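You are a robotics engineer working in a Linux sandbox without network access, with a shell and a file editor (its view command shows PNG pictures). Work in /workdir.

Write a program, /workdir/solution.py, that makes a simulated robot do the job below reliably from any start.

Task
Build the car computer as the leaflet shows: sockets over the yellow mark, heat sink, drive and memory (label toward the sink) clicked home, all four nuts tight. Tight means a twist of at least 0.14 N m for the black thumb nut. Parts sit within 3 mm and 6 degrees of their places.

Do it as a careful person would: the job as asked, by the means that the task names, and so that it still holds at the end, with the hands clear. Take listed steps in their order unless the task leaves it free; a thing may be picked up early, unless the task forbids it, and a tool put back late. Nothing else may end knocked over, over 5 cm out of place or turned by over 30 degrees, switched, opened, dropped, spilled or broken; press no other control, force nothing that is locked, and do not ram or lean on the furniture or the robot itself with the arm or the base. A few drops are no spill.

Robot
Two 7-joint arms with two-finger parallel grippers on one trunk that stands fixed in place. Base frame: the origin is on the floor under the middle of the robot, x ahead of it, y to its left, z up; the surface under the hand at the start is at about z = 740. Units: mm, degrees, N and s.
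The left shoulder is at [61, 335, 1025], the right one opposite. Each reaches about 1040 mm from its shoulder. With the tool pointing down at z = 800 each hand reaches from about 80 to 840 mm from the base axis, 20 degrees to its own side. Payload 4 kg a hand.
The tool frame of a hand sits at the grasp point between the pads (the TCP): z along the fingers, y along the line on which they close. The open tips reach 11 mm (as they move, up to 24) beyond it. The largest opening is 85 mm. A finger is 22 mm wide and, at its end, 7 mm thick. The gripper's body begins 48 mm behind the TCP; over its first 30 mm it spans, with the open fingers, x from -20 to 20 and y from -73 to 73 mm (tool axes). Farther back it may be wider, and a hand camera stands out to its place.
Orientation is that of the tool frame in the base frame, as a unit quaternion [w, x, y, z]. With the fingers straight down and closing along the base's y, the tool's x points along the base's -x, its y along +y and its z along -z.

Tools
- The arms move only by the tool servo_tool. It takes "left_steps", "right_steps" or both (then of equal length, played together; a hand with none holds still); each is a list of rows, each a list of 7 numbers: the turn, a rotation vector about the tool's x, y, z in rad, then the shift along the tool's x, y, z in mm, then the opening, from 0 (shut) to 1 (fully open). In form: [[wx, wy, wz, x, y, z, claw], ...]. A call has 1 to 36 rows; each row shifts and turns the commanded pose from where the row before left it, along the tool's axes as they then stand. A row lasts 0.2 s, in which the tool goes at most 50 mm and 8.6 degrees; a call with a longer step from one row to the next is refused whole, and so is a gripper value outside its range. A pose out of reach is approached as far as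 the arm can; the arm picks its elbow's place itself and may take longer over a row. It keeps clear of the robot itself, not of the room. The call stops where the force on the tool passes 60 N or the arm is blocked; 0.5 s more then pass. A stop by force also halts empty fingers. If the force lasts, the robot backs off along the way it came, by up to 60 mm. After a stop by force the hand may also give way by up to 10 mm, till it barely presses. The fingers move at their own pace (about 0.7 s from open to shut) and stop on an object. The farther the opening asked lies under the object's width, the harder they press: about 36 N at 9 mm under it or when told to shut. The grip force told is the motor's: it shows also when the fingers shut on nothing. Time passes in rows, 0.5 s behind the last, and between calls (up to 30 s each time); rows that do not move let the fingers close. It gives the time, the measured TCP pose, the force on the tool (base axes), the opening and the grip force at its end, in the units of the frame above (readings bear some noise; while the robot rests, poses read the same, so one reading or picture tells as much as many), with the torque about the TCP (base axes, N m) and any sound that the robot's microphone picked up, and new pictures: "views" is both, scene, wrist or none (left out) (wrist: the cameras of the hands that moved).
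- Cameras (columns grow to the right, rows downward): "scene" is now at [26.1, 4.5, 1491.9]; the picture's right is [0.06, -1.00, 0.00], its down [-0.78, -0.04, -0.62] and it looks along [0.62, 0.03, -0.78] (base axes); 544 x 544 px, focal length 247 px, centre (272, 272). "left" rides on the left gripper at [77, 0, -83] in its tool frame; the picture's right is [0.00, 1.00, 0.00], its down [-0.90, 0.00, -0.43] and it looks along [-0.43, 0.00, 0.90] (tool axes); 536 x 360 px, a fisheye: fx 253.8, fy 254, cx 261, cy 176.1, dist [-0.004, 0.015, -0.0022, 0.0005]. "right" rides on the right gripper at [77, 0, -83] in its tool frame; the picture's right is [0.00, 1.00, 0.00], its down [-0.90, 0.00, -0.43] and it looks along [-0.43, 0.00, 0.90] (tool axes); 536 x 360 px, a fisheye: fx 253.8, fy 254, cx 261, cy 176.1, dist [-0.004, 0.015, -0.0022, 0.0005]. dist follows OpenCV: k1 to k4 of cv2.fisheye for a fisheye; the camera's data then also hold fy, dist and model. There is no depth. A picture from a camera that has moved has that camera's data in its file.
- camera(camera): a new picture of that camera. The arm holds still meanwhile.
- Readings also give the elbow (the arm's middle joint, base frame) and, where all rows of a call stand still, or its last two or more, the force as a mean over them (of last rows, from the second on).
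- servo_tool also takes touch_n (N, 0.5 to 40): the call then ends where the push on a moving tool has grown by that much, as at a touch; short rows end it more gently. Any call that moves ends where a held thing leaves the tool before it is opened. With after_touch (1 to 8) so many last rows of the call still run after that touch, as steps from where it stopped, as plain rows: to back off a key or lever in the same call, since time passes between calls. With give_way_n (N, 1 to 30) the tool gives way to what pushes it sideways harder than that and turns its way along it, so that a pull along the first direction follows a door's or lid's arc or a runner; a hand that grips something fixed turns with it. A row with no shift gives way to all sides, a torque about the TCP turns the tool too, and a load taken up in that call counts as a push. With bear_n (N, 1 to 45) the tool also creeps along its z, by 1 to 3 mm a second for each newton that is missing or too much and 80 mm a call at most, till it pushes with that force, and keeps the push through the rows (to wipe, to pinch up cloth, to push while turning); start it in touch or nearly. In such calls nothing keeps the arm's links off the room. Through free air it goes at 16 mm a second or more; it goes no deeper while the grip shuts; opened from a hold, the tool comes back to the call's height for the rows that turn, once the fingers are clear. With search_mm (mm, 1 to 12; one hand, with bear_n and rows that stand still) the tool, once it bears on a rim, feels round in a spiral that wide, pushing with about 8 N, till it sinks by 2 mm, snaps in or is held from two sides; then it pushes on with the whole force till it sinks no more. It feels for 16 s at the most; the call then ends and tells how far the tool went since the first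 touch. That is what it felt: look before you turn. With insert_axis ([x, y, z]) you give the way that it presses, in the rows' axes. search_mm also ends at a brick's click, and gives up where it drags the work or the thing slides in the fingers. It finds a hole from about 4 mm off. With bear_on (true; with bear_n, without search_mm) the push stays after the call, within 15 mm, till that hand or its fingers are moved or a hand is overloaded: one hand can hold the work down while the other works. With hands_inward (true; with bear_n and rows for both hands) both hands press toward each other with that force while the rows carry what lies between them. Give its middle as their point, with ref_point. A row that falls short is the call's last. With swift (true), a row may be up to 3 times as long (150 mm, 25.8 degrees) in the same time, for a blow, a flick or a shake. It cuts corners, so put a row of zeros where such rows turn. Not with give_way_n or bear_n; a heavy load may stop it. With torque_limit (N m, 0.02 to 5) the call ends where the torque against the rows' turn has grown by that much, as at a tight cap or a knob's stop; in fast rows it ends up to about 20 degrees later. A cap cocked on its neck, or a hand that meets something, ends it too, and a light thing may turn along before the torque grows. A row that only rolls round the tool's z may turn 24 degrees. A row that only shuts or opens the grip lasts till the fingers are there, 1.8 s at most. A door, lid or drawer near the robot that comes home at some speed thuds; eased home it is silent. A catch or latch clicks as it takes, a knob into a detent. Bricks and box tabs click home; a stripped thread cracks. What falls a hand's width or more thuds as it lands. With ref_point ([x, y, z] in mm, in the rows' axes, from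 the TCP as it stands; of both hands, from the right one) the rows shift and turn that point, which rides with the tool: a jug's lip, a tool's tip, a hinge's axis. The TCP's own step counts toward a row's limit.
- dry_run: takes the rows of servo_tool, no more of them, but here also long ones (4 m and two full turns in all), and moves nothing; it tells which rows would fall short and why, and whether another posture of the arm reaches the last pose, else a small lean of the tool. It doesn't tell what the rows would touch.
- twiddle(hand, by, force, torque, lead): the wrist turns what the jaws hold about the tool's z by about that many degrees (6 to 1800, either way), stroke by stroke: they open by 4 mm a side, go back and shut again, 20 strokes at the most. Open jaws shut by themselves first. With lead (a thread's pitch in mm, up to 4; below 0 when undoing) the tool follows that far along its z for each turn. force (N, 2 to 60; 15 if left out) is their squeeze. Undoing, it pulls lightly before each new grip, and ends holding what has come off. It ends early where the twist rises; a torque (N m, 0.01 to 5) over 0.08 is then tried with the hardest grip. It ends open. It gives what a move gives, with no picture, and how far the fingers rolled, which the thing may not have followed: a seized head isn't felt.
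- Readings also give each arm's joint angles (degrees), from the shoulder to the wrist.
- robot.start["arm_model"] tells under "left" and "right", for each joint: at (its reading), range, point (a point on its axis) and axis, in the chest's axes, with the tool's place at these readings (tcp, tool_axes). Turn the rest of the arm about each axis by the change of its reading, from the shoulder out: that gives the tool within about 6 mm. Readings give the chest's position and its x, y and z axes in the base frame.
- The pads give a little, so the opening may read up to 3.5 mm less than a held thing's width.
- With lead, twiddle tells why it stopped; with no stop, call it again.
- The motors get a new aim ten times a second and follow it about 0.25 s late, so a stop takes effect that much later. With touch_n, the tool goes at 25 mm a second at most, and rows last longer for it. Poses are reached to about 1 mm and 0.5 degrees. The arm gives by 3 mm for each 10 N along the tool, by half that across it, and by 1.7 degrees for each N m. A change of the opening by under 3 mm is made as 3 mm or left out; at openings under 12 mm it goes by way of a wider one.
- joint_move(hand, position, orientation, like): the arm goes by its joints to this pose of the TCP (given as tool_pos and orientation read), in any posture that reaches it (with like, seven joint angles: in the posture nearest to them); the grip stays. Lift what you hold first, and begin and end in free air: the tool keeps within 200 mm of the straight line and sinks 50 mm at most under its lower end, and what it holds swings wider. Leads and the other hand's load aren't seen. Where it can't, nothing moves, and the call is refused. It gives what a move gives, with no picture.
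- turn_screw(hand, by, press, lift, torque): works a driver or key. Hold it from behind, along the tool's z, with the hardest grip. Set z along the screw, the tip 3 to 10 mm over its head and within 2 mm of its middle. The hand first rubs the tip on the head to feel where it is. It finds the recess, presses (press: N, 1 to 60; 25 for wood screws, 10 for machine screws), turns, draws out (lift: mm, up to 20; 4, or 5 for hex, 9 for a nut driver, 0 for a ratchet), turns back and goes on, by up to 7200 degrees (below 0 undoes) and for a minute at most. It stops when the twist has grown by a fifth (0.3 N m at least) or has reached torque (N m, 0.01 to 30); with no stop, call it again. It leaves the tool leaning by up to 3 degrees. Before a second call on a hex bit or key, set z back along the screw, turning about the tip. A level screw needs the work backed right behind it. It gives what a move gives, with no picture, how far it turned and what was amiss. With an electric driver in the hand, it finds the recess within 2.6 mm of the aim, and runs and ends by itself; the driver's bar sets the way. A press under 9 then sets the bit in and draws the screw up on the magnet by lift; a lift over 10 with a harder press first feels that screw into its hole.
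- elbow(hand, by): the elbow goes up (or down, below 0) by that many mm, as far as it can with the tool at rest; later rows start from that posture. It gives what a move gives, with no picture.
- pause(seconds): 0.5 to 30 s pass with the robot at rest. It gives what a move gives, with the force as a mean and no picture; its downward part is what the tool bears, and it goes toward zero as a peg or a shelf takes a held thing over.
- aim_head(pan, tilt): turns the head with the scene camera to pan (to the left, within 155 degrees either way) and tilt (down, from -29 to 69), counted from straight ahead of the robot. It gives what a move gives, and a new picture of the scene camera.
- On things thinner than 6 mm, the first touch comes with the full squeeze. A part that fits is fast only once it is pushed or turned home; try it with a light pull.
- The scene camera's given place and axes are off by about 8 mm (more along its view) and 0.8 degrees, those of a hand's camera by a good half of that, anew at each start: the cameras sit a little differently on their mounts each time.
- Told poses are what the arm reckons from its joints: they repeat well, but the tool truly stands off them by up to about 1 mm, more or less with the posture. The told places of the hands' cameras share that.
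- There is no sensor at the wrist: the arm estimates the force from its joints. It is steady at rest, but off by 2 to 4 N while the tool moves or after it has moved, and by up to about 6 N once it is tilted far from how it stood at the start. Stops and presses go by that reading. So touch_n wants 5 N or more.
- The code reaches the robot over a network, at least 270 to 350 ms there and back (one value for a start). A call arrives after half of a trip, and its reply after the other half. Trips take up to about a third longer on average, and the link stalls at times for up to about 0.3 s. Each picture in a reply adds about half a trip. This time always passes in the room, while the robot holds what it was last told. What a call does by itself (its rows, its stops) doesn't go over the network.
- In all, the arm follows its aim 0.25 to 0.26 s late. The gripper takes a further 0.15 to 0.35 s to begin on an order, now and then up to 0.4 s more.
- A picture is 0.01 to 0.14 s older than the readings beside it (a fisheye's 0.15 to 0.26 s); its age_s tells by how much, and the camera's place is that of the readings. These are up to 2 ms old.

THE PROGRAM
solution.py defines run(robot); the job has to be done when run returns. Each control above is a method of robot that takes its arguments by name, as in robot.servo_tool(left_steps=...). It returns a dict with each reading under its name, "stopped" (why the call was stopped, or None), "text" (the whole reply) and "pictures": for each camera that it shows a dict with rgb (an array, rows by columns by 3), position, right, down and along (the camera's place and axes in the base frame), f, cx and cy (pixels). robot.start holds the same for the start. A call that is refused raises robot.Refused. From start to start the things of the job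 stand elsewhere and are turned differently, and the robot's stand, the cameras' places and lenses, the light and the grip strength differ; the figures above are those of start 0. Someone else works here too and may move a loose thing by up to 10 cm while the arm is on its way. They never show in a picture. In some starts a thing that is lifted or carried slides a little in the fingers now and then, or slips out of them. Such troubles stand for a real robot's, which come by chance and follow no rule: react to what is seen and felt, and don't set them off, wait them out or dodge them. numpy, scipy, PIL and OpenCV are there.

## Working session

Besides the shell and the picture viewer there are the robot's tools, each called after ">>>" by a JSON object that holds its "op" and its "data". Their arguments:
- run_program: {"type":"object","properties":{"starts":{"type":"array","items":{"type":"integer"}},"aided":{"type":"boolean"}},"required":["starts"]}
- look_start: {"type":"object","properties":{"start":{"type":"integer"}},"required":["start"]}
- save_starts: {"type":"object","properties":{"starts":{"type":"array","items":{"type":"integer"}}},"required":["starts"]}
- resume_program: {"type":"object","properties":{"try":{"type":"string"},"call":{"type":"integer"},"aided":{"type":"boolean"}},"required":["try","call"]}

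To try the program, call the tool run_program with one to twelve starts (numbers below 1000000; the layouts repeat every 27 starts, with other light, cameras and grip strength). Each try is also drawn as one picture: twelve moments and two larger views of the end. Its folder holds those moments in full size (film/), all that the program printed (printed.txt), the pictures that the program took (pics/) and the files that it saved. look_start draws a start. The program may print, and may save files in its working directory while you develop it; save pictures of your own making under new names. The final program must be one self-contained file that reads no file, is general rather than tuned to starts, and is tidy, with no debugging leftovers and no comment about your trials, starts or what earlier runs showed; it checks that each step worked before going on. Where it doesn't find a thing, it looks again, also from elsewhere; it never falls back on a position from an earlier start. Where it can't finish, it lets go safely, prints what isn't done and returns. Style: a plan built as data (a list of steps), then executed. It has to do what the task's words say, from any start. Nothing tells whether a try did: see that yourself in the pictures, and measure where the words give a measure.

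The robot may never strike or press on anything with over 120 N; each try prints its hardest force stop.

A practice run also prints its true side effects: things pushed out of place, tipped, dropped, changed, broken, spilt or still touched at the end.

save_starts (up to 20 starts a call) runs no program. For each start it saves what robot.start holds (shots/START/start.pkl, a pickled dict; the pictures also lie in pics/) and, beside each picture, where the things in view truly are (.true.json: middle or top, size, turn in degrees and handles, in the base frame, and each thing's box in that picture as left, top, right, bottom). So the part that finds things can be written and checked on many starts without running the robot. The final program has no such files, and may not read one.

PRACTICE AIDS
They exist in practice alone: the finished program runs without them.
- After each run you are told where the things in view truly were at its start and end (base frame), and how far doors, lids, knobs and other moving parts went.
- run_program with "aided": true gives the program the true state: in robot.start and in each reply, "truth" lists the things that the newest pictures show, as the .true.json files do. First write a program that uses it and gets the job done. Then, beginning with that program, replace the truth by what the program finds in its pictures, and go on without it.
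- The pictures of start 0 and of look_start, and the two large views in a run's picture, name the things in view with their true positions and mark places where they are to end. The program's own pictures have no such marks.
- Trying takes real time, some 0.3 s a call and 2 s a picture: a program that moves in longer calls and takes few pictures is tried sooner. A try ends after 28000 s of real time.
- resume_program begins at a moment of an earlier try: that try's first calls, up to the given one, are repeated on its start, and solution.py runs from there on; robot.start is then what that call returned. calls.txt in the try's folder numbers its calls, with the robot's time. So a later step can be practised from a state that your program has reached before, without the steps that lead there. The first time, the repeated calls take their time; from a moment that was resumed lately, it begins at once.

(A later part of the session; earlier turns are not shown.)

```bash
cd /workdir; ls runs | tail -5; cut -c1-230 runs/012_start1/printed.txt | head -175
```

```text
011_start4
011_start8
012_start1
012_start3
012_start7
[0|0] === begin finding the parts
[38|51] stock #0-11 cpu 5 cloth 0
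       work board(724.8,-62.2,751.5 y0.1 t0.3) m1.05 vs[-1,-0,-2 y-90.0 T0]
       base plate(676.4,-70.0,757.1 y119.1 t0.8) m1.23 vs[-2,-1,-1 y28.0 T0]
[59|88] calibrate #12,13,14,15,16,17,18 share 0.84 cpu 1 [-0.03 -2.24  0.21 -0.17 -0.04  0.44] (678.5,-69.6,756.9 y118.3 t0.1)
[81|122] calibrate #19,20,21,22,23,24,25 share 0.85 cpu 1 [ 1.23 -2.62  3.1  -0.11  0.48 -0.3 ] (677.1,-70.2,756.9 y118.4 t0.1)
[81|122] stock #0-11 cpu 14 cloth 0
       base plate(677.1,-70.2,756.9 y118.4 t0.1) m1.23 vs[-1,-1,-1 y28.0 T0]
       work board(726.7,-62.9,750.7 y-0.2 t0.3) m1.14 vs[1,-1,-2 y-90.0 T0]
       main board(791.2,136.5,762.4 y-0.2 t0.4) m1.14 vs[-0,-1,-1 y-90.0 T0]
       heat sink(627.0,125.0,751.4 y63.9 t0.2) m1.23 vs[-0,-1,-1 y154.0 T0]
       top plate(790.8,-263.1,765.2 y-0.3 t0.3) m1.15 vs[1,-1,-1 y-90.0 T0]
       flash drive(626.0,182.0,752.1 y-0.3 t0.1) m0.98 vs[0,-1,-1 y-90.0 T0]
       memory card(686.1,182.4,751.2 y-0.2 t0.1) m1.23 vs[-0,-1,-2 y-90.0 T0]
       spacer(660.4,-394.7,740.3 y-20.4 t0.2) m1.30 vs[0,-1,1 y-157.0 T0]
       spacer(700.3,-392.8,740.0 y-30.6 t0.3) m1.26 vs[0,-1,1 y10.0 T0]
       spacer(530.7,-161.8,739.8 y-23.5 t0.2) m1.19 vs[1,-1,0 y-26.0 T0]
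       spacer(517.7,-268.7,739.8 y-20.9 t0.1) m1.06 vs[1,-1,0 y159.0 T0]
       thumb nut(586.8,-352.4,752.0 y17.8 t0.1) m1.32 vs[1,-0,0 y138.0 T0]
       thumb nut(544.7,-216.7,739.8 y7.6 t0.0) m1.25 vs[1,-1,0 y103.0 T0]
       thumb nut(617.4,-431.1,739.9 y-4.5 t1.0) m1.20 vs[0,-1,0 y-104.0 T0]
       thumb nut(544.5,-261.6,754.9 y0.2 t180.0) m1.03 vs[0,-1,0 y-89.0 T180]
[81|122] === finding the parts done cpu 21
[81|122] === begin base plate
[81|122]  PICK left base plate cost 9 (677.1,-70.2,756.9 y118.4 t0.1) -> (647.0,7.4,758.6 y-0.2 t0.3) lean 0,0 grasp [44.  54.  40.3]
[82|146]   l servo 35 [608.1 -58.3 861. ] r115 l0 F [-0.8 -0.2  0. ] w16.3 
[83|146]  measure #26 base plate True share 0.84 moved [-0.   0.5  0.1] 0.2deg -> (677.1,-69.8,757.0 y118.4 t0.3)  vs[-1,-1,-1 y28.0 T0]
[84|147]   l servo 1 [607.4 -55.8 852. ] r115 l0 F [-0.1  0.9  1.3] w16.3 
[85|148]   l servo 1 [609.4 -56.5 852.7] r115 l1 F [ 0.4 -0.3 -0.2] w16.3 
[86|149]   l servo 1 [608.  -55.9 851.7] r115 l0 F [ 1.2  0.  -0.1] w16.3 
[87|150]   l servo 1 [607.9 -57.2 852.1] r115 l0 F [ 0.9  0.3 -0.4] w16.3 
[88|154]   l servo 15 touch_n=11 [608.2 -55.5 797.3] r115 l0 F [-0.5  1.2  2. ] w16.3 
[89|156]   l servo 1 [608.6 -55.5 797.4] r115 l0 F [-1.2  1.2  1.6] w4.4 
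[90|157]   l servo 4 [608.8 -53.9 810.3] r115 l0 F [-0.1  0.2 -9. ] w4.4 
[91|165]   l servo 36 [669.3  57.7 820.3] r13 l0 F [-3.  -0.6 -7.3] w4.4 
[92|168]   l servo 10 [692.4  59.5 820.8] r-15 l1 F [-0.7  0.3 -7. ] w4.4 
[93|170]   l servo 1 [690.9  60.5 806.8] r-16 l0 F [ 0.8  1.1 -7.2] w4.4 
[94|171]   l servo 1 [692.2  61.1 808.1] r-16 l0 F [ 0.   0.2 -7.5] w4.4 
[95|174]   l servo 6 touch_n=9 [691.8  60.7 798.5] r-16 l1 F [-0.1  0.  -5.2] w4.4 
[96|176]   l servo 1 [692.   60.6 798.9] r-16 l1 F [-0.1 -0.4  0.4] w12.7 
[97|178]   l servo 7 [691.5  61.  857.6] r-16 l1 F [-0.4  0.  -2.6] w12.7 
[97|178]  recover
[98|179]   l servo 1 [691.5  61.  857.3] r-16 l1 F [-0.3  0.  -2.8] w12.7 
[105|188]  refresh #27,28 cpu 5.0 base plate(648.9,5.8,756.7 y1.1 t0.1) m1.48 vs[-1,-1,-1 y-89.0 T0] | loose {'he': 1, 'sp': 4, 'th': 4}
[105|188] === base plate done cpu 6
[105|188] === begin main board
[111|203]  refresh #29,30 cpu 2.2 main board(790.6,136.7,762.2 y-0.2 t0.1) m1.11 vs[-1,-1,-1 y-90.0 T0] | loose {'he': 1, 'sp': 4, 'th': 4}
[111|203]  route final=True cpu 0.0
[111|203]  PICK left main board cost 22 (790.6,136.7,762.2 y-0.2 t0.1) -> (648.9,5.8,768.3 y1.1 t0.1) lean 12,12 grasp [-4.4 16.  24.8]
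[112|208]   l servo 9 [779.  152.4 822.6] r16 l12 F [-0.7 -0.1 -0.4] w58.0 
[113|208]  measure #31 main board True share 0.78 moved [-0.3 -0.1 -0.2] 0.3deg -> (790.4,136.6,762.0 y-0.3 t0.4)  vs[-1,-1,-2 y-90.0 T0]
[114|210]   l servo 1 [780.5 153.2 813.1] r15 l12 F [-0.4 -0.1 -1.7] w58.0 
[115|213]   l servo 8 touch_n=11 [786.4 152.7 785.3] r15 l12 F [-0.8 -0.8  0.9] w58.0 
[116|215]   l servo 1 [786.8 152.9 786.9] r15 l12 F [-1.7 -1.5  3.4] w46.0 
[117|216]   l servo 4 [786.2 153.3 799.8] r15 l12 F [-0.7  0.6 -3.1] w46.0 
[119|219]  hold #32 share 0.73 change [-0.4  0.  -0.8] [0.4 0.6 0.2] total [-0.8  0.   0.6] [0.4 0.6 0.2]
[119|219]  measure #32 base plate True share 1.00 moved [0.3 0.  0. ] 0.0deg -> (649.1,5.8,756.8 y1.1 t0.1)  vs[-1,-1,-1 y-89.0 T0]
[120|221]   l servo 2 [644.9  21.6 856.5] r32 l13 F [-0.1 -0.1 -0.6] w46.0 
[121|221]  hold #33 share 0.73 change [-0. -0. -0.] [ 0.1  0.1 -0.1] total [-0.8 -0.   0.6] [0.5 0.7 0.1]
[121|221]  measure #33 base plate True share 1.00 moved [ 0.2 -0.1  0. ] 0.0deg -> (649.4,5.7,756.8 y1.1 t0.1)  vs[-1,-1,-1 y-89.0 T0]
[122|223]   l servo 1 [645.6  21.8 853.2] r32 l13 F [-0.6 -0.5 -0.2] w46.0 
[123|224]   l servo 1 [645.5  21.9 853.8] r32 l13 F [ 0.  -0.4 -1.6] w46.0 
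[123|224]  home [645.2  21.8 792.5]
[124|226]   l servo 7 touch_n=9 [644.2  22.3 843.3] r32 l13 F [ 0.3  0.2 -0.5] w46.0 
[125|230]   l servo 14 touch_n=9 [644.4  21.3 793.4] r32 l13 F [ 0.9 -0.8  3.7] w46.0 
[126|231]   l servo 1 [643.8  22.1 791.4] r32 l12 F [-1.7  1.1  1.9] w55.3 
[127|233]   l servo 5 [636.8  21.8 824.3] r32 l13 F [-1.4 -0.6 -1.1] w55.3 
[133|242]  measure #34,35 base plate True share 0.89 moved [-0.5  0.  -0.5] 0.1deg -> (648.9,5.7,756.3 y1.0 t0.1)  vs[-1,-1,-2 y-89.0 T0]
[133|242]  measure #34,35 main board True share 0.75 moved [-0.6 -0.4  0.2] 0.3deg -> (648.3,5.3,768.1 y1.1 t0.2)  vs[-1,-1,-2 y-89.0 T0]
[133|242] === main board done cpu 3
[133|242] === begin heat sink
[139|251]  refresh #36,37 cpu 2.4 heat sink(626.4,125.3,751.1 y63.8 t0.2) m1.17 vs[-1,-1,-1 y154.0 T0] | loose {'he': 1, 'sp': 4, 'th': 4}
[139|251]  route final=True cpu 0.0
[139|251]  PICK left heat sink cost 4 (626.4,125.3,751.1 y153.8 t0.2) -> (648.0,21.3,771.1 y91.1 t0.2) lean 0,0 grasp [ 0.   0.  30.6]
[140|257]   l servo 11 [626.4 125.5 812.4] r84 l0 F [ 0.  -0.3 -0.9] w52.1 
[141|257]  measure #38 heat sink True share 0.91 moved [0.  0.  0.2] 0.1deg -> (626.4,125.4,751.3 y153.8 t0.2)  vs[-1,-1,-1 y154.0 T0]
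[142|258]   l servo 1 [626.6 125.  802.2] r84 l0 F [-0.3  0.8  1.3] w52.1 
[143|259]   l servo 1 [626.8 124.9 802.8] r84 l0 F [-0.7  0.1  1. ] w52.1 
[144|260]   l servo 1 [625.8 126.5 802.8] r84 l0 F [ 0.4 -1.8  0.4] w52.1 
[145|261]   l servo 1 [627.  125.1 802.4] r84 l0 F [-0.2  0.2  0.4] w52.1 
[146|264]   l servo 7 touch_n=11 [626.4 124.8 782.6] r84 l0 F [ 1.  -0.7  0.4] w52.1 
[147|265]   l servo 1 [625.9 125.6 782.1] r84 l0 F [-0.4 -1.   0.1] w40.1 
[148|267]   l servo 4 [625.8 125.6 796.8] r84 l0 F [-0.8 -0.2 -2.9] w40.1 
[150|270]  hold #39 share 0.80 change [0.  0.6 0.4] [ 0.6 -0.   0. ] total [ 0.   0.1 -0.4] [ 0.6 -0.   0. ]
[150|270]  measure #39 main board True share 0.73 moved [ 0.2 -0.3 -0.1] 0.1deg -> (648.5,4.9,768.0 y1.0 t0.2)  vs[-1,-1,-2 y-89.0 T0]
[151|273]   l servo 7 [647.3  20.7 809.9] r29 l0 F [-0.7  0.4  0.1] w40.1 
[152|273]  hold #40 share 0.59 change [-0.1 -0.3  0.1] [0.2 0.1 0.1] total [-0.  -0.2 -0.3] [0.8 0.1 0.1]
[152|273]  measure #40 main board True share 0.75 moved [-0.3 -0.   0.3] 0.2deg -> (648.2,4.9,768.3 y1.2 t0.2)  vs[-1,-1,-1 y-89.0 T0]
[153|275]   l servo 1 [647.6  20.8 808.7] r29 l1 F [-0.1 -0.4  1.4] w40.1 
[154|276]   l servo 1 [647.3  20.9 807.2] r30 l1 F [-1.1 -0.1  0.6] w40.1 
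[154|276]  home [647.2  21.  802.1]
[155|278]   l servo 5 touch_n=9 [647.9  21.3 803.3] r30 l1 F [-1.2 -0.4  4.6] w40.1 
[156|280]   l servo 5 bear_n=20 [648.1  21.2 802.1] r29 l1 F [-5.8  2.8 18.9] w40.1  heard: snap
[157|281]   l servo 1 [648.4  21.3 802. ] r29 l1 F [-1.  -1.2 -0.3] w49.6 
[158|283]   l servo 4 [646.9  21.7 815. ] r29 l1 F [ 0.6  0.1 -2.1] w49.6 
[164|292]  measure #41,42 main board True share 0.77 moved [ 0.7  0.3 -0.2] 0.1deg -> (648.9,5.2,768.1 y1.3 t0.3)  vs[-0,-1,-2 y-89.0 T0]
[164|292]  measure #41,42 heat sink True share 0.55 moved [ 0.4 -0.6  0.7] 0.7deg -> (648.9,20.6,771.8 y90.8 t0.5)  vs[-0,-1,-0 y91.0 T0]
[164|292] === heat sink done cpu 3
[164|292] === begin drive
[170|301]  refresh #43,44 cpu 0.8 flash drive(626.0,182.1,752.3 y-0.5 t0.2) m1.11 vs[-0,-1,-1 y-90.0 T0] | loose {'he': 0, 'sp': 4, 'th': 4}
[170|301]  route final=True cpu 0.0
[170|301]  PICK left flash drive cost 12 (626.0,182.1,752.3 y-0.5 t0.2) -> (649.6,-27.8,770.3 y1.3 t0.3) lean 0,0 grasp [ 0.   0.  43.4]
[171|306]   l servo 19 [624.7 182.  823.6] r-75 l0 F [-0.7  0.6  0.2] w19.6 
[172|306]  measure #45 flash drive True share 0.70 moved [-0.4 -0.1  0.1] 0.7deg -> (625.6,182.0,752.4 y0.2 t0.1)  vs[-0,-1,-1 y-90.0 T0]
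[173|308]   l servo 1 [625.5 181.3 814.5] r-75 l0 F [-0.4  0.5  0.8] w19.6 
[174|309]   l servo 1 [625.8 182.8 814.8] r-75 l0 F [-0.1 -0.1 -0.1] w19.6 
[175|310]   l servo 1 [625.3 181.7 814.6] r-74 l0 F [ 0.2  0.4 -0.2] w19.6 
[176|311]   l servo 1 [625.5 181.7 814.9] r-74 l0 F [ 0.4  0.4 -0.2] w19.6 
[177|313]   l servo 5 touch_n=11 [625.5 182.9 796.1] r-75 l0 F [-0.6 -0.8  0.7] w19.6 
[178|314]   l servo 1 [625.5 182.9 796. ] r-75 l0 F [-0.5 -1.2  0.5] w8.0 
[179|316]   l servo 4 [626.4 182.8 810.2] r-75 l0 F [ 0.   0.7 -1.9] w8.0 
[181|320]  hold #46 share 0.91 change [ 0.1 -0.8  0.8] [-0.  -0.   0.1] total [ 0.1 -1.6  0.5] [-0.  -0.   0.1]
[181|320]  measure #46 main board True share 0.74 moved [ 0.3  0.1 -0. ] 0.1deg -> (649.1,5.3,768.1 y1.3 t0.3)  vs[-0,-1,-2 y-89.0 T0]
[182|322]   l servo 7 [649.6 -25.5 825.1] r-57 l0 F [-0.9 -1.1  1.2] w8.0 
[183|322]  hold #47 share 0.78 change [ 0.1 -0.4  0.7] [-0.  -0.2 -0. ] total [ 0.1 -2.1  1.1] [-0.  -0.2  0. ]
[183|322]  measure #47 main board True share 0.71 moved [ 0.  -0.3  0.1] 0.4deg -> (649.2,5.0,768.2 y0.9 t0.2)  vs[-0,-1,-1 y-89.0 T0]
[184|324]   l servo 1 [649.3 -25.7 823.1] r-57 l0 F [-0.5 -0.8  1.1] w8.0 
[185|325]   l servo 1 [649.7 -25.3 823.1] r-58 l1 F [-0.1 -0.7  0.2] w8.0 
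[186|326]   l servo 1 [649.5 -26.5 823.2] r-58 l0 F [ 0.5  0.7 -1.1] w8.0 
[187|327]   l servo 1 [649.9 -25.1 821.5] r-58 l0 F [-0.1  0.7 -0.6] w8.0 
[187|327]  home [649.7 -25.7 812.6]
[188|329]   l servo 6 touch_n=9 [649.9 -25.8 815.6] r-58 l0 F [-0.7 -0.5  4.6] w8.0 
[189|331]   l servo 5 bear_n=20 [650.3 -26.3 815.4] r-58 l0 F [-6.2  4.3 20.5] w8.0 
[190|332]   l servo 5 bear_n=28 [650.3 -26.4 815.4] r-58 l0 F [-7.5  5.6 27.7] w8.0 
[191|334]   l servo 5 bear_n=36 [650.5 -26.4 815.2] r-58 l0 F [-10.9   8.   36.5] w8.0 
[192|336]   l servo 5 bear_n=45 [650.2 -26.6 814.5] r-58 l0 F [-14.4   9.8  45. ] w8.0  heard: snap
[193|338]   l servo 1 [649.9 -26.5 814.4] r-58 l0 F [ 0.2 -0.5  1. ] w16.7 
[194|340]   l servo 4 [649.5 -25.9 805.2] r-58 l0 F [ 0.3  0.1 -0.8] w16.7 
[200|348]  measure #48,49 main board True share 0.75 moved [ 0.5  0.8 -0.1] 0.4deg -> (649.7,5.8,768.1 y1.3 t0.3)  vs[-1,-0,-2 y-89.0 T0]
[200|348]  measure #48,49 flash drive True share 0.99 moved [ 0.5 -0.3  0.1] 0.9deg -> (651.0,-27.5,770.4 y0.8 t0.8)  vs[-0,-0,-1 y-89.0 T0]
[200|348] === drive done cpu 1
[200|348] === begin memory
[206|357]  refresh #50,51 cpu 2.7 memory card(685.7,182.1,751.8 y0.4 t0.8) m1.24 vs[-0,-1,-1 y-90.0 T0] | loose {'he': 0, 'sp': 4, 'th': 4}
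[206|357]  route final=True cpu 0.0
[206|357]  PICK left memory card cost 35 (685.7,182.1,751.8 y0.4 t0.8) -> (689.7,6.7,769.1 y1.3 t0.3) lean 1,0 grasp [ 0.   0.  42.3]
[207|365]   l servo 19 [686.2 181.8 817.7] r-76 l1 F [ 0.  -0.4  1.3] w15.2 
[208|365]  measure #52 memory card True share 0.35 moved [-0. -0.  0.] 0.1deg -> (685.7,182.1,751.8 y0.2 t0.8)  vs[-0,-1,-1 y-90.0 T0]
[209|366]   l servo 1 [687.  181.3 809.3] r-76 l1 F [-0.7  0.   1.3] w15.2 
[210|367]   l servo 1 [686.1 181.7 809.6] r-76 l1 F [ 0.1 -0.2  0.4] w15.2 
[211|369]   l servo 4 touch_n=11 [686.3 181.8 794.1] r-76 l1 F [-0.2 -0.1  0.5] w15.2 
[212|370]   l servo 1 [686.4 182.  794.4] r-76 l1 F [-0.2 -0.3  0.6] w3.2 
[213|372]   l servo 4 [686.8 182.2 807.8] r-76 l1 F [-0.1 -0.1 -0.8] w3.2 
[215|375]  hold #53 share 0.35 change [0. 0. 0.] [0. 0. 0.] total [-0.  -0.   0.1] [0. 0. 0.]
[215|375]  measure #53 main board True share 0.76 moved [ 0.  -0.4 -0.1] 0.1deg -> (649.7,5.3,768.0 y1.4 t0.3)  vs[-1,-1,-2 y-89.0 T0]
[216|379]   l servo 7 [689.9   6.6 825.1] r-61 l1 F [-0.1 -0.1 -0.1] w3.2 
[217|379]  hold #54 share 0.76 change [0. 0. 0.] [0. 0. 0.] total [-0.  -0.   0.1] [0. 0. 0.]
[217|379]  measure #54 main board True share 0.92 moved [-0.1  0.7  0.2] 0.0deg -> (649.5,6.1,768.2 y1.4 t0.3)  vs[-1,0,-1 y-89.0 T0]
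[218|380]   l servo 1 [689.8   7.1 820.4] r-61 l0 F [-0.1 -0.9  0.3] w3.2 
[219|382]   l servo 1 [689.    7.5 820.4] r-61 l0 F [ 0.1 -0.1 -0.2] w3.2 
[220|383]   l servo 1 [688.8   7.8 820.2] r-61 l1 F [-0.4  0.4 -0.6] w3.2 
[221|384]   l servo 1 [690.2   6.5 821.2] r-61 l0 F [-1.  -0.3  0.2] w3.2 
[221|384]  home [689.5   7.3 811.5]
[222|386]   l servo 7 touch_n=9 [689.4   6.9 815.2] r-61 l1 F [-0.1 -0.7  6.8] w3.2 
[223|388]   l servo 5 bear_n=20 [689.5   6.4 811.9] r-61 l0 F [-4.7  1.4 19.4] w3.2  heard: snap
[224|390]   l servo 1 [690.1   6.3 811.5] r-61 l0 F [-0.3 -0.7  0.2] w12.0 
[225|392]   l servo 4 [688.8   8.  817.5] r-61 l0 F [-0.5 -0.1 -1.3] w12.0 
[231|400]  measure #55,56 main board True share 0.71 moved [-0.6 -0.5 -0.3] 0.1deg -> (649.0,5.6,768.0 y1.4 t0.4)  vs[-0,-0,-2 y-89.0 T0]
[231|400]  measure #55,56 memory card True share 0.50 moved [-0.3  0.3 -0.3] 2.0deg -> (688.6,6.8,768.7 y3.0 t1.0)  vs[-1,-0,-3 y-89.0 T0]
[231|400] === memory done cpu 3
[231|400] === begin spacer 1
[237|409]  refresh #57,58 cpu 0.6 spacer(529.4,-162.1,739.2 y-10.7 t0.3) m1.28 vs[-1,-1,-0 y-26.0 T0] | loose {'he': 0, 'sp': 4, 'th': 4}
[237|409]  route final=True cpu 0.0
[237|409]  PICK left spacer cost 7 (529.4,-162.1,739.2 y49.3 t0.3) -> (692.3,60.9,767.8 y16.3 t0.2) lean 0,0 grasp [ 0.   0.  51.4]
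[238|413]   l servo 9 [ 528.9 -161.8  820.5] r6 l0 F [-0.8 -0.9  0.8] w24.3 
[239|413]  measure #59 spacer True share 1.00 moved [-0.   0.2 -0. ] 0.3deg -> (529.3,-161.9,739.1 y49.4 t0.2)  vs[-1,-1,-0 y-26.0 T0]
[240|415]   l servo 1 [ 529.5 -162.1  812. ] r6 l0 F [-0.7 -1.3  0.3] w24.3 
[241|416]   l servo 1 [ 529.5 -162.2  812. ] r6 l0 F [-0.1 -0.8  0.2] w24.3 
[242|417]   l servo 1 [ 529.4 -161.2  811.3] r6 l0 F [ 0.3 -0.5  0.6] w24.3 
[243|418]   l servo 1 [ 528.8 -162.   810.9] r6 l0 F [ 0.5 -0.3  1. ] w24.3 
[244|420]   l servo 7 touch_n=11 [ 529.1 -161.6  791.4] r6 l0 F [-0.7 -0.9  1.7] w24.3 
[245|421]   l servo 1 [ 529.2 -161.7  791.7] r6 l0 F [-0.7 -0.9  1.9] w11.6 
[246|423]   l servo 4 [ 529.  -161.3  805.6] r6 l0 F [-0.7 -0.5 -1.4] w11.6 
[248|427]  hold #60 share 1.00 change [ 0.  -0.6  0.4] [ 0.1 -0.   0. ] total [ 0.  -0.7 -0.4] [ 0.1 -0.   0. ]
[248|427]  measure #60 base plate True share 0.94 moved [-0.4 -0.9  0.3] 0.1deg -> (649.2,5.1,756.4 y1.2 t0.2)  vs[-1,-1,-2 y-89.0 T0]
[249|429]   l servo 2 [691.5  61.2 881.7] r-51 l0 F [0.2 0.2 1.1] w11.6 
```

```bash
cd /workdir; for d in runs/012_*; do echo $d; ls -l --time-style=full-iso $d | awk '{print $6,$7,$9}' | sed -n '2,6p;$p'; done; ls -la --time-style=full-iso runs/012_start3; cut -c1-200 runs/012_start3/printed.txt 2>/dev/null | tail -5; ls -l --time-style=full-iso solution.py; uptime
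```

```text
runs/012_start1
1970-01-01 00:00:00.000000000 calls.txt
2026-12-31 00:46:26.450221120 film
1970-01-01 00:00:00.000000000 film.png
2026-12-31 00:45:55.097848338 pics
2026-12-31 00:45:58.923703200 printed.txt
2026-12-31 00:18:38.920810601 solution.py
runs/012_start3
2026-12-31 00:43:27.106224599 pics
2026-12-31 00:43:40.678215061 printed.txt
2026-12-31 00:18:51.157341312 shot000.pkl
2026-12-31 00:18:54.914668188 shot001.pkl
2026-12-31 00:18:58.907515200 shot002.pkl
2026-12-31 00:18:38.541936324 solution.py
runs/012_start7
1970-01-01 00:00:00.000000000 calls.txt
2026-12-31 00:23:15.438170280 film
1970-01-01 00:00:00.000000000 film.png
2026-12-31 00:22:56.923833713 pics
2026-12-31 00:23:06.522169954 printed.txt
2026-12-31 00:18:38.731239273 solution.py
total 40016
drwxr-xr-x  4 agent agent   4096 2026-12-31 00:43:27.118214566 +0000 .
drwxr-xr-x 19 agent agent   4096 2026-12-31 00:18:38.914160173 +0000 ..
drwxr-xr-x  2 agent agent  36864 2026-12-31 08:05:18.859183548 +0000 .link
drwxr-xr-x  2 agent agent  12288 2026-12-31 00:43:27.106224599 +0000 pics
-rw-r--r--  1 agent agent  43464 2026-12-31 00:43:40.678215061 +0000 printed.txt
-rw-r--r--  1 agent agent 238285 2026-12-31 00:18:51.157341312 +0000 shot000.pkl
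-rw-r--r--  1 agent agent 261872 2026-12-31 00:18:54.914668188 +0000 shot001.pkl
-rw-r--r--  1 agent agent 268858 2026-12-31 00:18:58.907515200 +0000 shot002.pkl
-rw-r--r--  1 agent agent 281678 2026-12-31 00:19:03.671854506 +0000 shot003.pkl
-rw-r--r--  1 agent agent 270066 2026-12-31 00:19:07.050628015 +0000 shot004.pkl
-rw-r--r--  1 agent agent 267019 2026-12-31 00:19:10.784244852 +0000 shot005.pkl
-rw-r--r--  1 agent agent 282786 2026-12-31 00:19:15.668537921 +0000 shot006.pkl
-rw-r--r--  1 agent agent 296042 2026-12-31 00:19:19.313095214 +0000 shot007.pkl
-rw-r--r--  1 agent agent 299818 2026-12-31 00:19:22.622267867 +0000 shot008.pkl
-rw-r--r--  1 agent agent 316919 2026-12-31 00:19:26.260663820 +0000 shot009.pkl
-rw-r--r--  1 agent agent 302185 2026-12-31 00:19:29.698354985 +0000 shot010.pkl
-rw-r--r--  1 agent agent 295197 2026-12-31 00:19:33.108796572 +0000 shot011.pkl
-rw-r--r--  1 agent agent 313698 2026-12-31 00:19:47.688265943 +0000 shot012.pkl
-rw-r--r--  1 agent agent 322190 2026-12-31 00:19:52.003242415 +0000 shot013.pkl
-rw-r--r--  1 agent agent 310412 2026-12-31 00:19:56.417033412 +0000 shot014.pkl
-rw-r--r--  1 agent agent 307199 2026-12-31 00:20:00.382712216 +0000 shot015.pkl
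-rw-r--r--  1 agent agent 301187 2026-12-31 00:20:04.235640016 +0000 shot016.pkl
-rw-r--r--  1 agent agent 307534 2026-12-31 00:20:09.056236229 +0000 shot017.pkl
-rw-r--r--  1 agent agent 319191 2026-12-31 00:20:14.224156021 +0000 shot018.pkl
-rw-r--r--  1 agent agent 282769 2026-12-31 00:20:23.013944057 +0000 shot019.pkl
-rw-r--r--  1 agent agent 266867 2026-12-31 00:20:27.542083987 +0000 shot020.pkl
-rw-r--r--  1 agent agent 269495 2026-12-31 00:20:31.893900328 +0000 shot021.pkl
-rw-r--r--  1 agent agent 272691 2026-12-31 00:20:35.599605367 +0000 shot022.pkl
-rw-r--r--  1 agent agent 273003 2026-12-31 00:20:41.178803314 +0000 shot023.pkl
-rw-r--r--  1 agent agent 286126 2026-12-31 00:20:45.639672708 +0000 shot024.pkl
-rw-r--r--  1 agent agent 274843 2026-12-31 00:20:49.699590006 +0000 shot025.pkl
-rw-r--r--  1 agent agent 284089 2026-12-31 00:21:32.298196027 +0000 shot026.pkl
-rw-r--r--  1 agent agent 289407 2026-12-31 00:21:36.369184735 +0000 shot027.pkl
-rw-r--r--  1 agent agent 259977 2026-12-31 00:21:44.375872797 +0000 shot028.pkl
-rw-r--r--  1 agent agent 268779 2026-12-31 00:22:00.836390056 +0000 shot029.pkl
-rw-r--r--  1 agent agent 273188 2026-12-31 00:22:03.909946953 +0000 shot030.pkl
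-rw-r--r--  1 agent agent 284378 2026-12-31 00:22:28.647138619 +0000 shot031.pkl
-rw-r--r--  1 agent agent 271260 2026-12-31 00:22:33.334892549 +0000 shot032.pkl
-rw-r--r--  1 agent agent 256957 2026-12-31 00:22:37.959297934 +0000 shot033.pkl
-rw-r--r--  1 agent agent 272516 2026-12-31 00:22:43.144802765 +0000 shot034.pkl
-rw-r--r--  1 agent agent 272043 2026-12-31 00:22:51.338385066 +0000 shot035.pkl
-rw-r--r--  1 agent agent 256566 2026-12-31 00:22:56.686169594 +0000 shot036.pkl
-rw-r--r--  1 agent agent 284270 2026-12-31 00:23:02.022826119 +0000 shot037.pkl
-rw-r--r--  1 agent agent 265373 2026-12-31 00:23:09.839275833 +0000 shot038.pkl
-rw-r--r--  1 agent agent 275265 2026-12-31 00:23:33.717070370 +0000 shot039.pkl
-rw-r--r--  1 agent agent 267381 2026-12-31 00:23:38.537582673 +0000 shot040.pkl
-rw-r--r--  1 agent agent 292424 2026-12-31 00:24:12.125043071 +0000 shot041.pkl
-rw-r--r--  1 agent agent 276375 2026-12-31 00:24:16.793046783 +0000 shot042.pkl
-rw-r--r--  1 agent agent 256454 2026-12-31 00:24:20.916894647 +0000 shot043.pkl
-rw-r--r--  1 agent agent 270685 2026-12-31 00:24:26.502919744 +0000 shot044.pkl
-rw-r--r--  1 agent agent 259817 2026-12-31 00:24:32.634396528 +0000 shot045.pkl
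-rw-r--r--  1 agent agent 297250 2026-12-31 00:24:47.203409170 +0000 shot046.pkl
-rw-r--r--  1 agent agent 286612 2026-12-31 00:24:51.790831427 +0000 shot047.pkl
-rw-r--r--  1 agent agent 291683 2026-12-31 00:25:16.618346767 +0000 shot048.pkl
-rw-r--r--  1 agent agent 276228 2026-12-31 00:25:21.248104941 +0000 shot049.pkl
-rw-r--r--  1 agent agent 266380 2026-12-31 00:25:25.895133314 +0000 shot050.pkl
-rw-r--r--  1 agent agent 278333 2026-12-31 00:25:30.434155793 +0000 shot051.pkl
-rw-r--r--  1 agent agent 258809 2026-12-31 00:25:40.087459658 +0000 shot052.pkl
-rw-r--r--  1 agent agent 303017 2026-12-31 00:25:54.747736924 +0000 shot053.pkl
-rw-r--r--  1 agent agent 291360 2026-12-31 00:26:00.743237297 +0000 shot054.pkl
-rw-r--r--  1 agent agent 294157 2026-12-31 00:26:28.341860102 +0000 shot055.pkl
-rw-r--r--  1 agent agent 268087 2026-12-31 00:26:32.492499014 +0000 shot056.pkl
-rw-r--r--  1 agent agent 279955 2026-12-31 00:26:37.938650250 +0000 shot057.pkl
-rw-r--r--  1 agent agent 245044 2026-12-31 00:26:42.846129447 +0000 shot058.pkl
-rw-r--r--  1 agent agent 268886 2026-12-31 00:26:48.083016425 +0000 shot059.pkl
-rw-r--r--  1 agent agent 305099 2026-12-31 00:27:04.738517832 +0000 shot060.pkl
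-rw-r--r--  1 agent agent 300979 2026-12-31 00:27:08.197288686 +0000 shot061.pkl
-rw-r--r--  1 agent agent 289412 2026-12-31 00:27:29.703229594 +0000 shot062.pkl
-rw-r--r--  1 agent agent 269987 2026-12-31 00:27:34.327628329 +0000 shot063.pkl
-rw-r--r--  1 agent agent 287049 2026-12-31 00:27:41.587756916 +0000 shot064.pkl
-rw-r--r--  1 agent agent 320547 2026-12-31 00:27:46.270042817 +0000 shot065.pkl
-rw-r--r--  1 agent agent 301101 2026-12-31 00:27:51.772981729 +0000 shot066.pkl
-rw-r--r--  1 agent agent 329348 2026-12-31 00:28:09.339492662 +0000 shot067.pkl
-rw-r--r--  1 agent agent 330856 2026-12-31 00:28:13.162181161 +0000 shot068.pkl
-rw-r--r--  1 agent agent 315044 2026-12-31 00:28:40.984368176 +0000 shot069.pkl
-rw-r--r--  1 agent agent 319312 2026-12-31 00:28:45.767583781 +0000 shot070.pkl
-rw-r--r--  1 agent agent 285289 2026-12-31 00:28:53.132274382 +0000 shot071.pkl
-rw-r--r--  1 agent agent 259175 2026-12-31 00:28:57.749746926 +0000 shot072.pkl
-rw-r--r--  1 agent agent 307921 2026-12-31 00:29:08.228792652 +0000 shot073.pkl
-rw-r--r--  1 agent agent 281044 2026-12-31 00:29:31.405337290 +0000 shot074.pkl
-rw-r--r--  1 agent agent 255675 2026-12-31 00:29:37.984200118 +0000 shot075.pkl
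-rw-r--r--  1 agent agent 310355 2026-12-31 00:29:56.760465389 +0000 shot076.pkl
-rw-r--r--  1 agent agent 327113 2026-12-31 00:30:22.745747850 +0000 shot077.pkl
-rw-r--r--  1 agent agent 279656 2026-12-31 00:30:46.760495849 +0000 shot078.pkl
-rw-r--r--  1 agent agent 258667 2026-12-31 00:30:51.638395338 +0000 shot079.pkl
-rw-r--r--  1 agent agent 277153 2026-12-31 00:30:59.197045998 +0000 shot080.pkl
-rw-r--r--  1 agent agent 281486 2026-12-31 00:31:18.600137011 +0000 shot081.pkl
-rw-r--r--  1 agent agent 285791 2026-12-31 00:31:22.254110423 +0000 shot082.pkl
-rw-r--r--  1 agent agent 291521 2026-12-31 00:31:46.033898716 +0000 shot083.pkl
-rw-r--r--  1 agent agent 274283 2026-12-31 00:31:50.708299427 +0000 shot084.pkl
-rw-r--r--  1 agent agent 284135 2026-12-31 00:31:55.683161351 +0000 shot085.pkl
-rw-r--r--  1 agent agent 239603 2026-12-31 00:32:00.194530852 +0000 shot086.pkl
-rw-r--r--  1 agent agent 293231 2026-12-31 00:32:12.076781324 +0000 shot087.pkl
-rw-r--r--  1 agent agent 310410 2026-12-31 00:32:37.286322191 +0000 shot088.pkl
-rw-r--r--  1 agent agent 281772 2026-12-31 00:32:57.162191541 +0000 shot089.pkl
-rw-r--r--  1 agent agent 319129 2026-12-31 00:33:01.741043103 +0000 shot090.pkl
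-rw-r--r--  1 agent agent 307821 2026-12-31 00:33:06.451490683 +0000 shot091.pkl
-rw-r--r--  1 agent agent 316296 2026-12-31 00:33:24.644449078 +0000 shot092.pkl
-rw-r--r--  1 agent agent 316723 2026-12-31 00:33:28.416605113 +0000 shot093.pkl
-rw-r--r--  1 agent agent 312791 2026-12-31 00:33:49.219090753 +0000 shot094.pkl
-rw-r--r--  1 agent agent 323756 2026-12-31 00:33:53.092270933 +0000 shot095.pkl
-rw-r--r--  1 agent agent 318865 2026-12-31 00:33:58.202193772 +0000 shot096.pkl
-rw-r--r--  1 agent agent 312605 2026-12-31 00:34:02.477784603 +0000 shot097.pkl
-rw-r--r--  1 agent agent 303417 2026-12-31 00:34:09.622062757 +0000 shot098.pkl
-rw-r--r--  1 agent agent 315288 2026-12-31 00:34:31.342703223 +0000 shot099.pkl
-rw-r--r--  1 agent agent 315611 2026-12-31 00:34:35.969271757 +0000 shot100.pkl
-rw-r--r--  1 agent agent 302978 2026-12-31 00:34:45.336445509 +0000 shot101.pkl
-rw-r--r--  1 agent agent 304547 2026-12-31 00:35:04.604855210 +0000 shot102.pkl
-rw-r--r--  1 agent agent 301186 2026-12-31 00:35:08.128613010 +0000 shot103.pkl
-rw-r--r--  1 agent agent 304110 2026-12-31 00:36:43.106199799 +0000 shot104.pkl
-rw-r--r--  1 agent agent 317398 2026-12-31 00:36:47.790592590 +0000 shot105.pkl
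-rw-r--r--  1 agent agent 271971 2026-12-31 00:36:59.369374970 +0000 shot106.pkl
-rw-r--r--  1 agent agent 234775 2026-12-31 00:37:04.015722503 +0000 shot107.pkl
-rw-r--r--  1 agent agent 282907 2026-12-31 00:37:12.497026117 +0000 shot108.pkl
-rw-r--r--  1 agent agent 315583 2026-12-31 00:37:31.946201584 +0000 shot109.pkl
-rw-r--r--  1 agent agent 316251 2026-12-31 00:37:36.073755722 +0000 shot110.pkl
-rw-r--r--  1 agent agent 286966 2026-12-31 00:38:09.303450571 +0000 shot111.pkl
-rw-r--r--  1 agent agent 291862 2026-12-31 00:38:13.918501876 +0000 shot112.pkl
-rw-r--r--  1 agent agent 283231 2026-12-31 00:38:19.300425085 +0000 shot113.pkl
-rw-r--r--  1 agent agent 287206 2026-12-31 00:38:31.665481608 +0000 shot114.pkl
-rw-r--r--  1 agent agent 268706 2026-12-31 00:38:54.165868097 +0000 shot115.pkl
-rw-r--r--  1 agent agent 234053 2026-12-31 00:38:58.175190848 +0000 shot116.pkl
-rw-r--r--  1 agent agent 238742 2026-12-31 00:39:02.015099479 +0000 shot117.pkl
-rw-r--r--  1 agent agent 277306 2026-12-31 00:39:19.447731780 +0000 shot118.pkl
-rw-r--r--  1 agent agent 292039 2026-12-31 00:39:31.254568687 +0000 shot119.pkl
-rw-r--r--  1 agent agent 267870 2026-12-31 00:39:40.062256772 +0000 shot120.pkl
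-rw-r--r--  1 agent agent 298886 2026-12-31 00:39:52.663346220 +0000 shot121.pkl
-rw-r--r--  1 agent agent 286150 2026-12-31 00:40:03.325746235 +0000 shot122.pkl
-rw-r--r--  1 agent agent 283306 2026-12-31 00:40:13.707821646 +0000 shot123.pkl
-rw-r--r--  1 agent agent 246536 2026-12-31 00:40:24.712645560 +0000 shot124.pkl
-rw-r--r--  1 agent agent 279184 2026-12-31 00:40:39.900381625 +0000 shot125.pkl
-rw-r--r--  1 agent agent 259813 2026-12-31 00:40:44.501546131 +0000 shot126.pkl
-rw-r--r--  1 agent agent 275997 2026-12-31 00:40:54.230930421 +0000 shot127.pkl
-rw-r--r--  1 agent agent 272276 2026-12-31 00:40:59.874096914 +0000 shot128.pkl
-rw-r--r--  1 agent agent 279699 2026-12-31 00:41:05.370823687 +0000 shot129.pkl
-rw-r--r--  1 agent agent 284833 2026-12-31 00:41:15.150209742 +0000 shot130.pkl
-rw-r--r--  1 agent agent 262064 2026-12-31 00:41:19.664399685 +0000 shot131.pkl
-rw-r--r--  1 agent agent 270558 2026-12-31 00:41:39.954278805 +0000 shot132.pkl
-rw-r--r--  1 agent agent 232356 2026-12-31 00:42:04.714508030 +0000 shot133.pkl
-rw-r--r--  1 agent agent 295709 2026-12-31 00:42:25.755483065 +0000 shot134.pkl
-rw-r--r--  1 agent agent 295863 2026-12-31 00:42:32.229097960 +0000 shot135.pkl
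-rw-r--r--  1 agent agent 289270 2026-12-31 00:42:36.830911415 +0000 shot136.pkl
-rw-r--r--  1 agent agent 284333 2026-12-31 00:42:41.460085819 +0000 shot137.pkl
-rw-r--r--  1 agent agent 295855 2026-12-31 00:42:53.807558833 +0000 shot138.pkl
-rw-r--r--  1 agent agent 269471 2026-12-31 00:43:16.371080069 +0000 shot139.pkl
-rw-r--r--  1 agent agent 246100 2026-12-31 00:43:21.092454337 +0000 shot140.pkl
-rw-r--r--  1 agent agent 240695 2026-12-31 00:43:27.123419778 +0000 shot141.pkl
-rw-r--r--  1 agent agent  85879 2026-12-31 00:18:38.541936324 +0000 solution.py
[610|1135]   l servo 1 [495.8 -98.6 793.7] r35 l0 F [1.7 1.8 0.1] w33.9 
[611|1136]   l servo 1 [495.5 -97.2 793.6] r34 l0 F [ 1.9  0.9 -1.1] w33.9 
[612|1138]   l servo 4 touch_n=11 [495.6 -99.  779.1] r35 l0 F [0.9 0.8 0.6] w33.9 
[613|1139]   l servo 1 [495.3 -99.5 779.6] r35 l0 F [0.9 0.5 1.2] w22.0 
[614|1141]   l servo 4 [495.6 -99.  793.2] r35 l0 F [ 1.6  0.6 -3.5] w22.0 
-rw-r--r-- 1 agent agent 85879 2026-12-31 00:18:16.922159369 +0000 solution.py
 11:21:44 up 15:14,  0 users,  load average: 0.00, 0.00, 0.00
```

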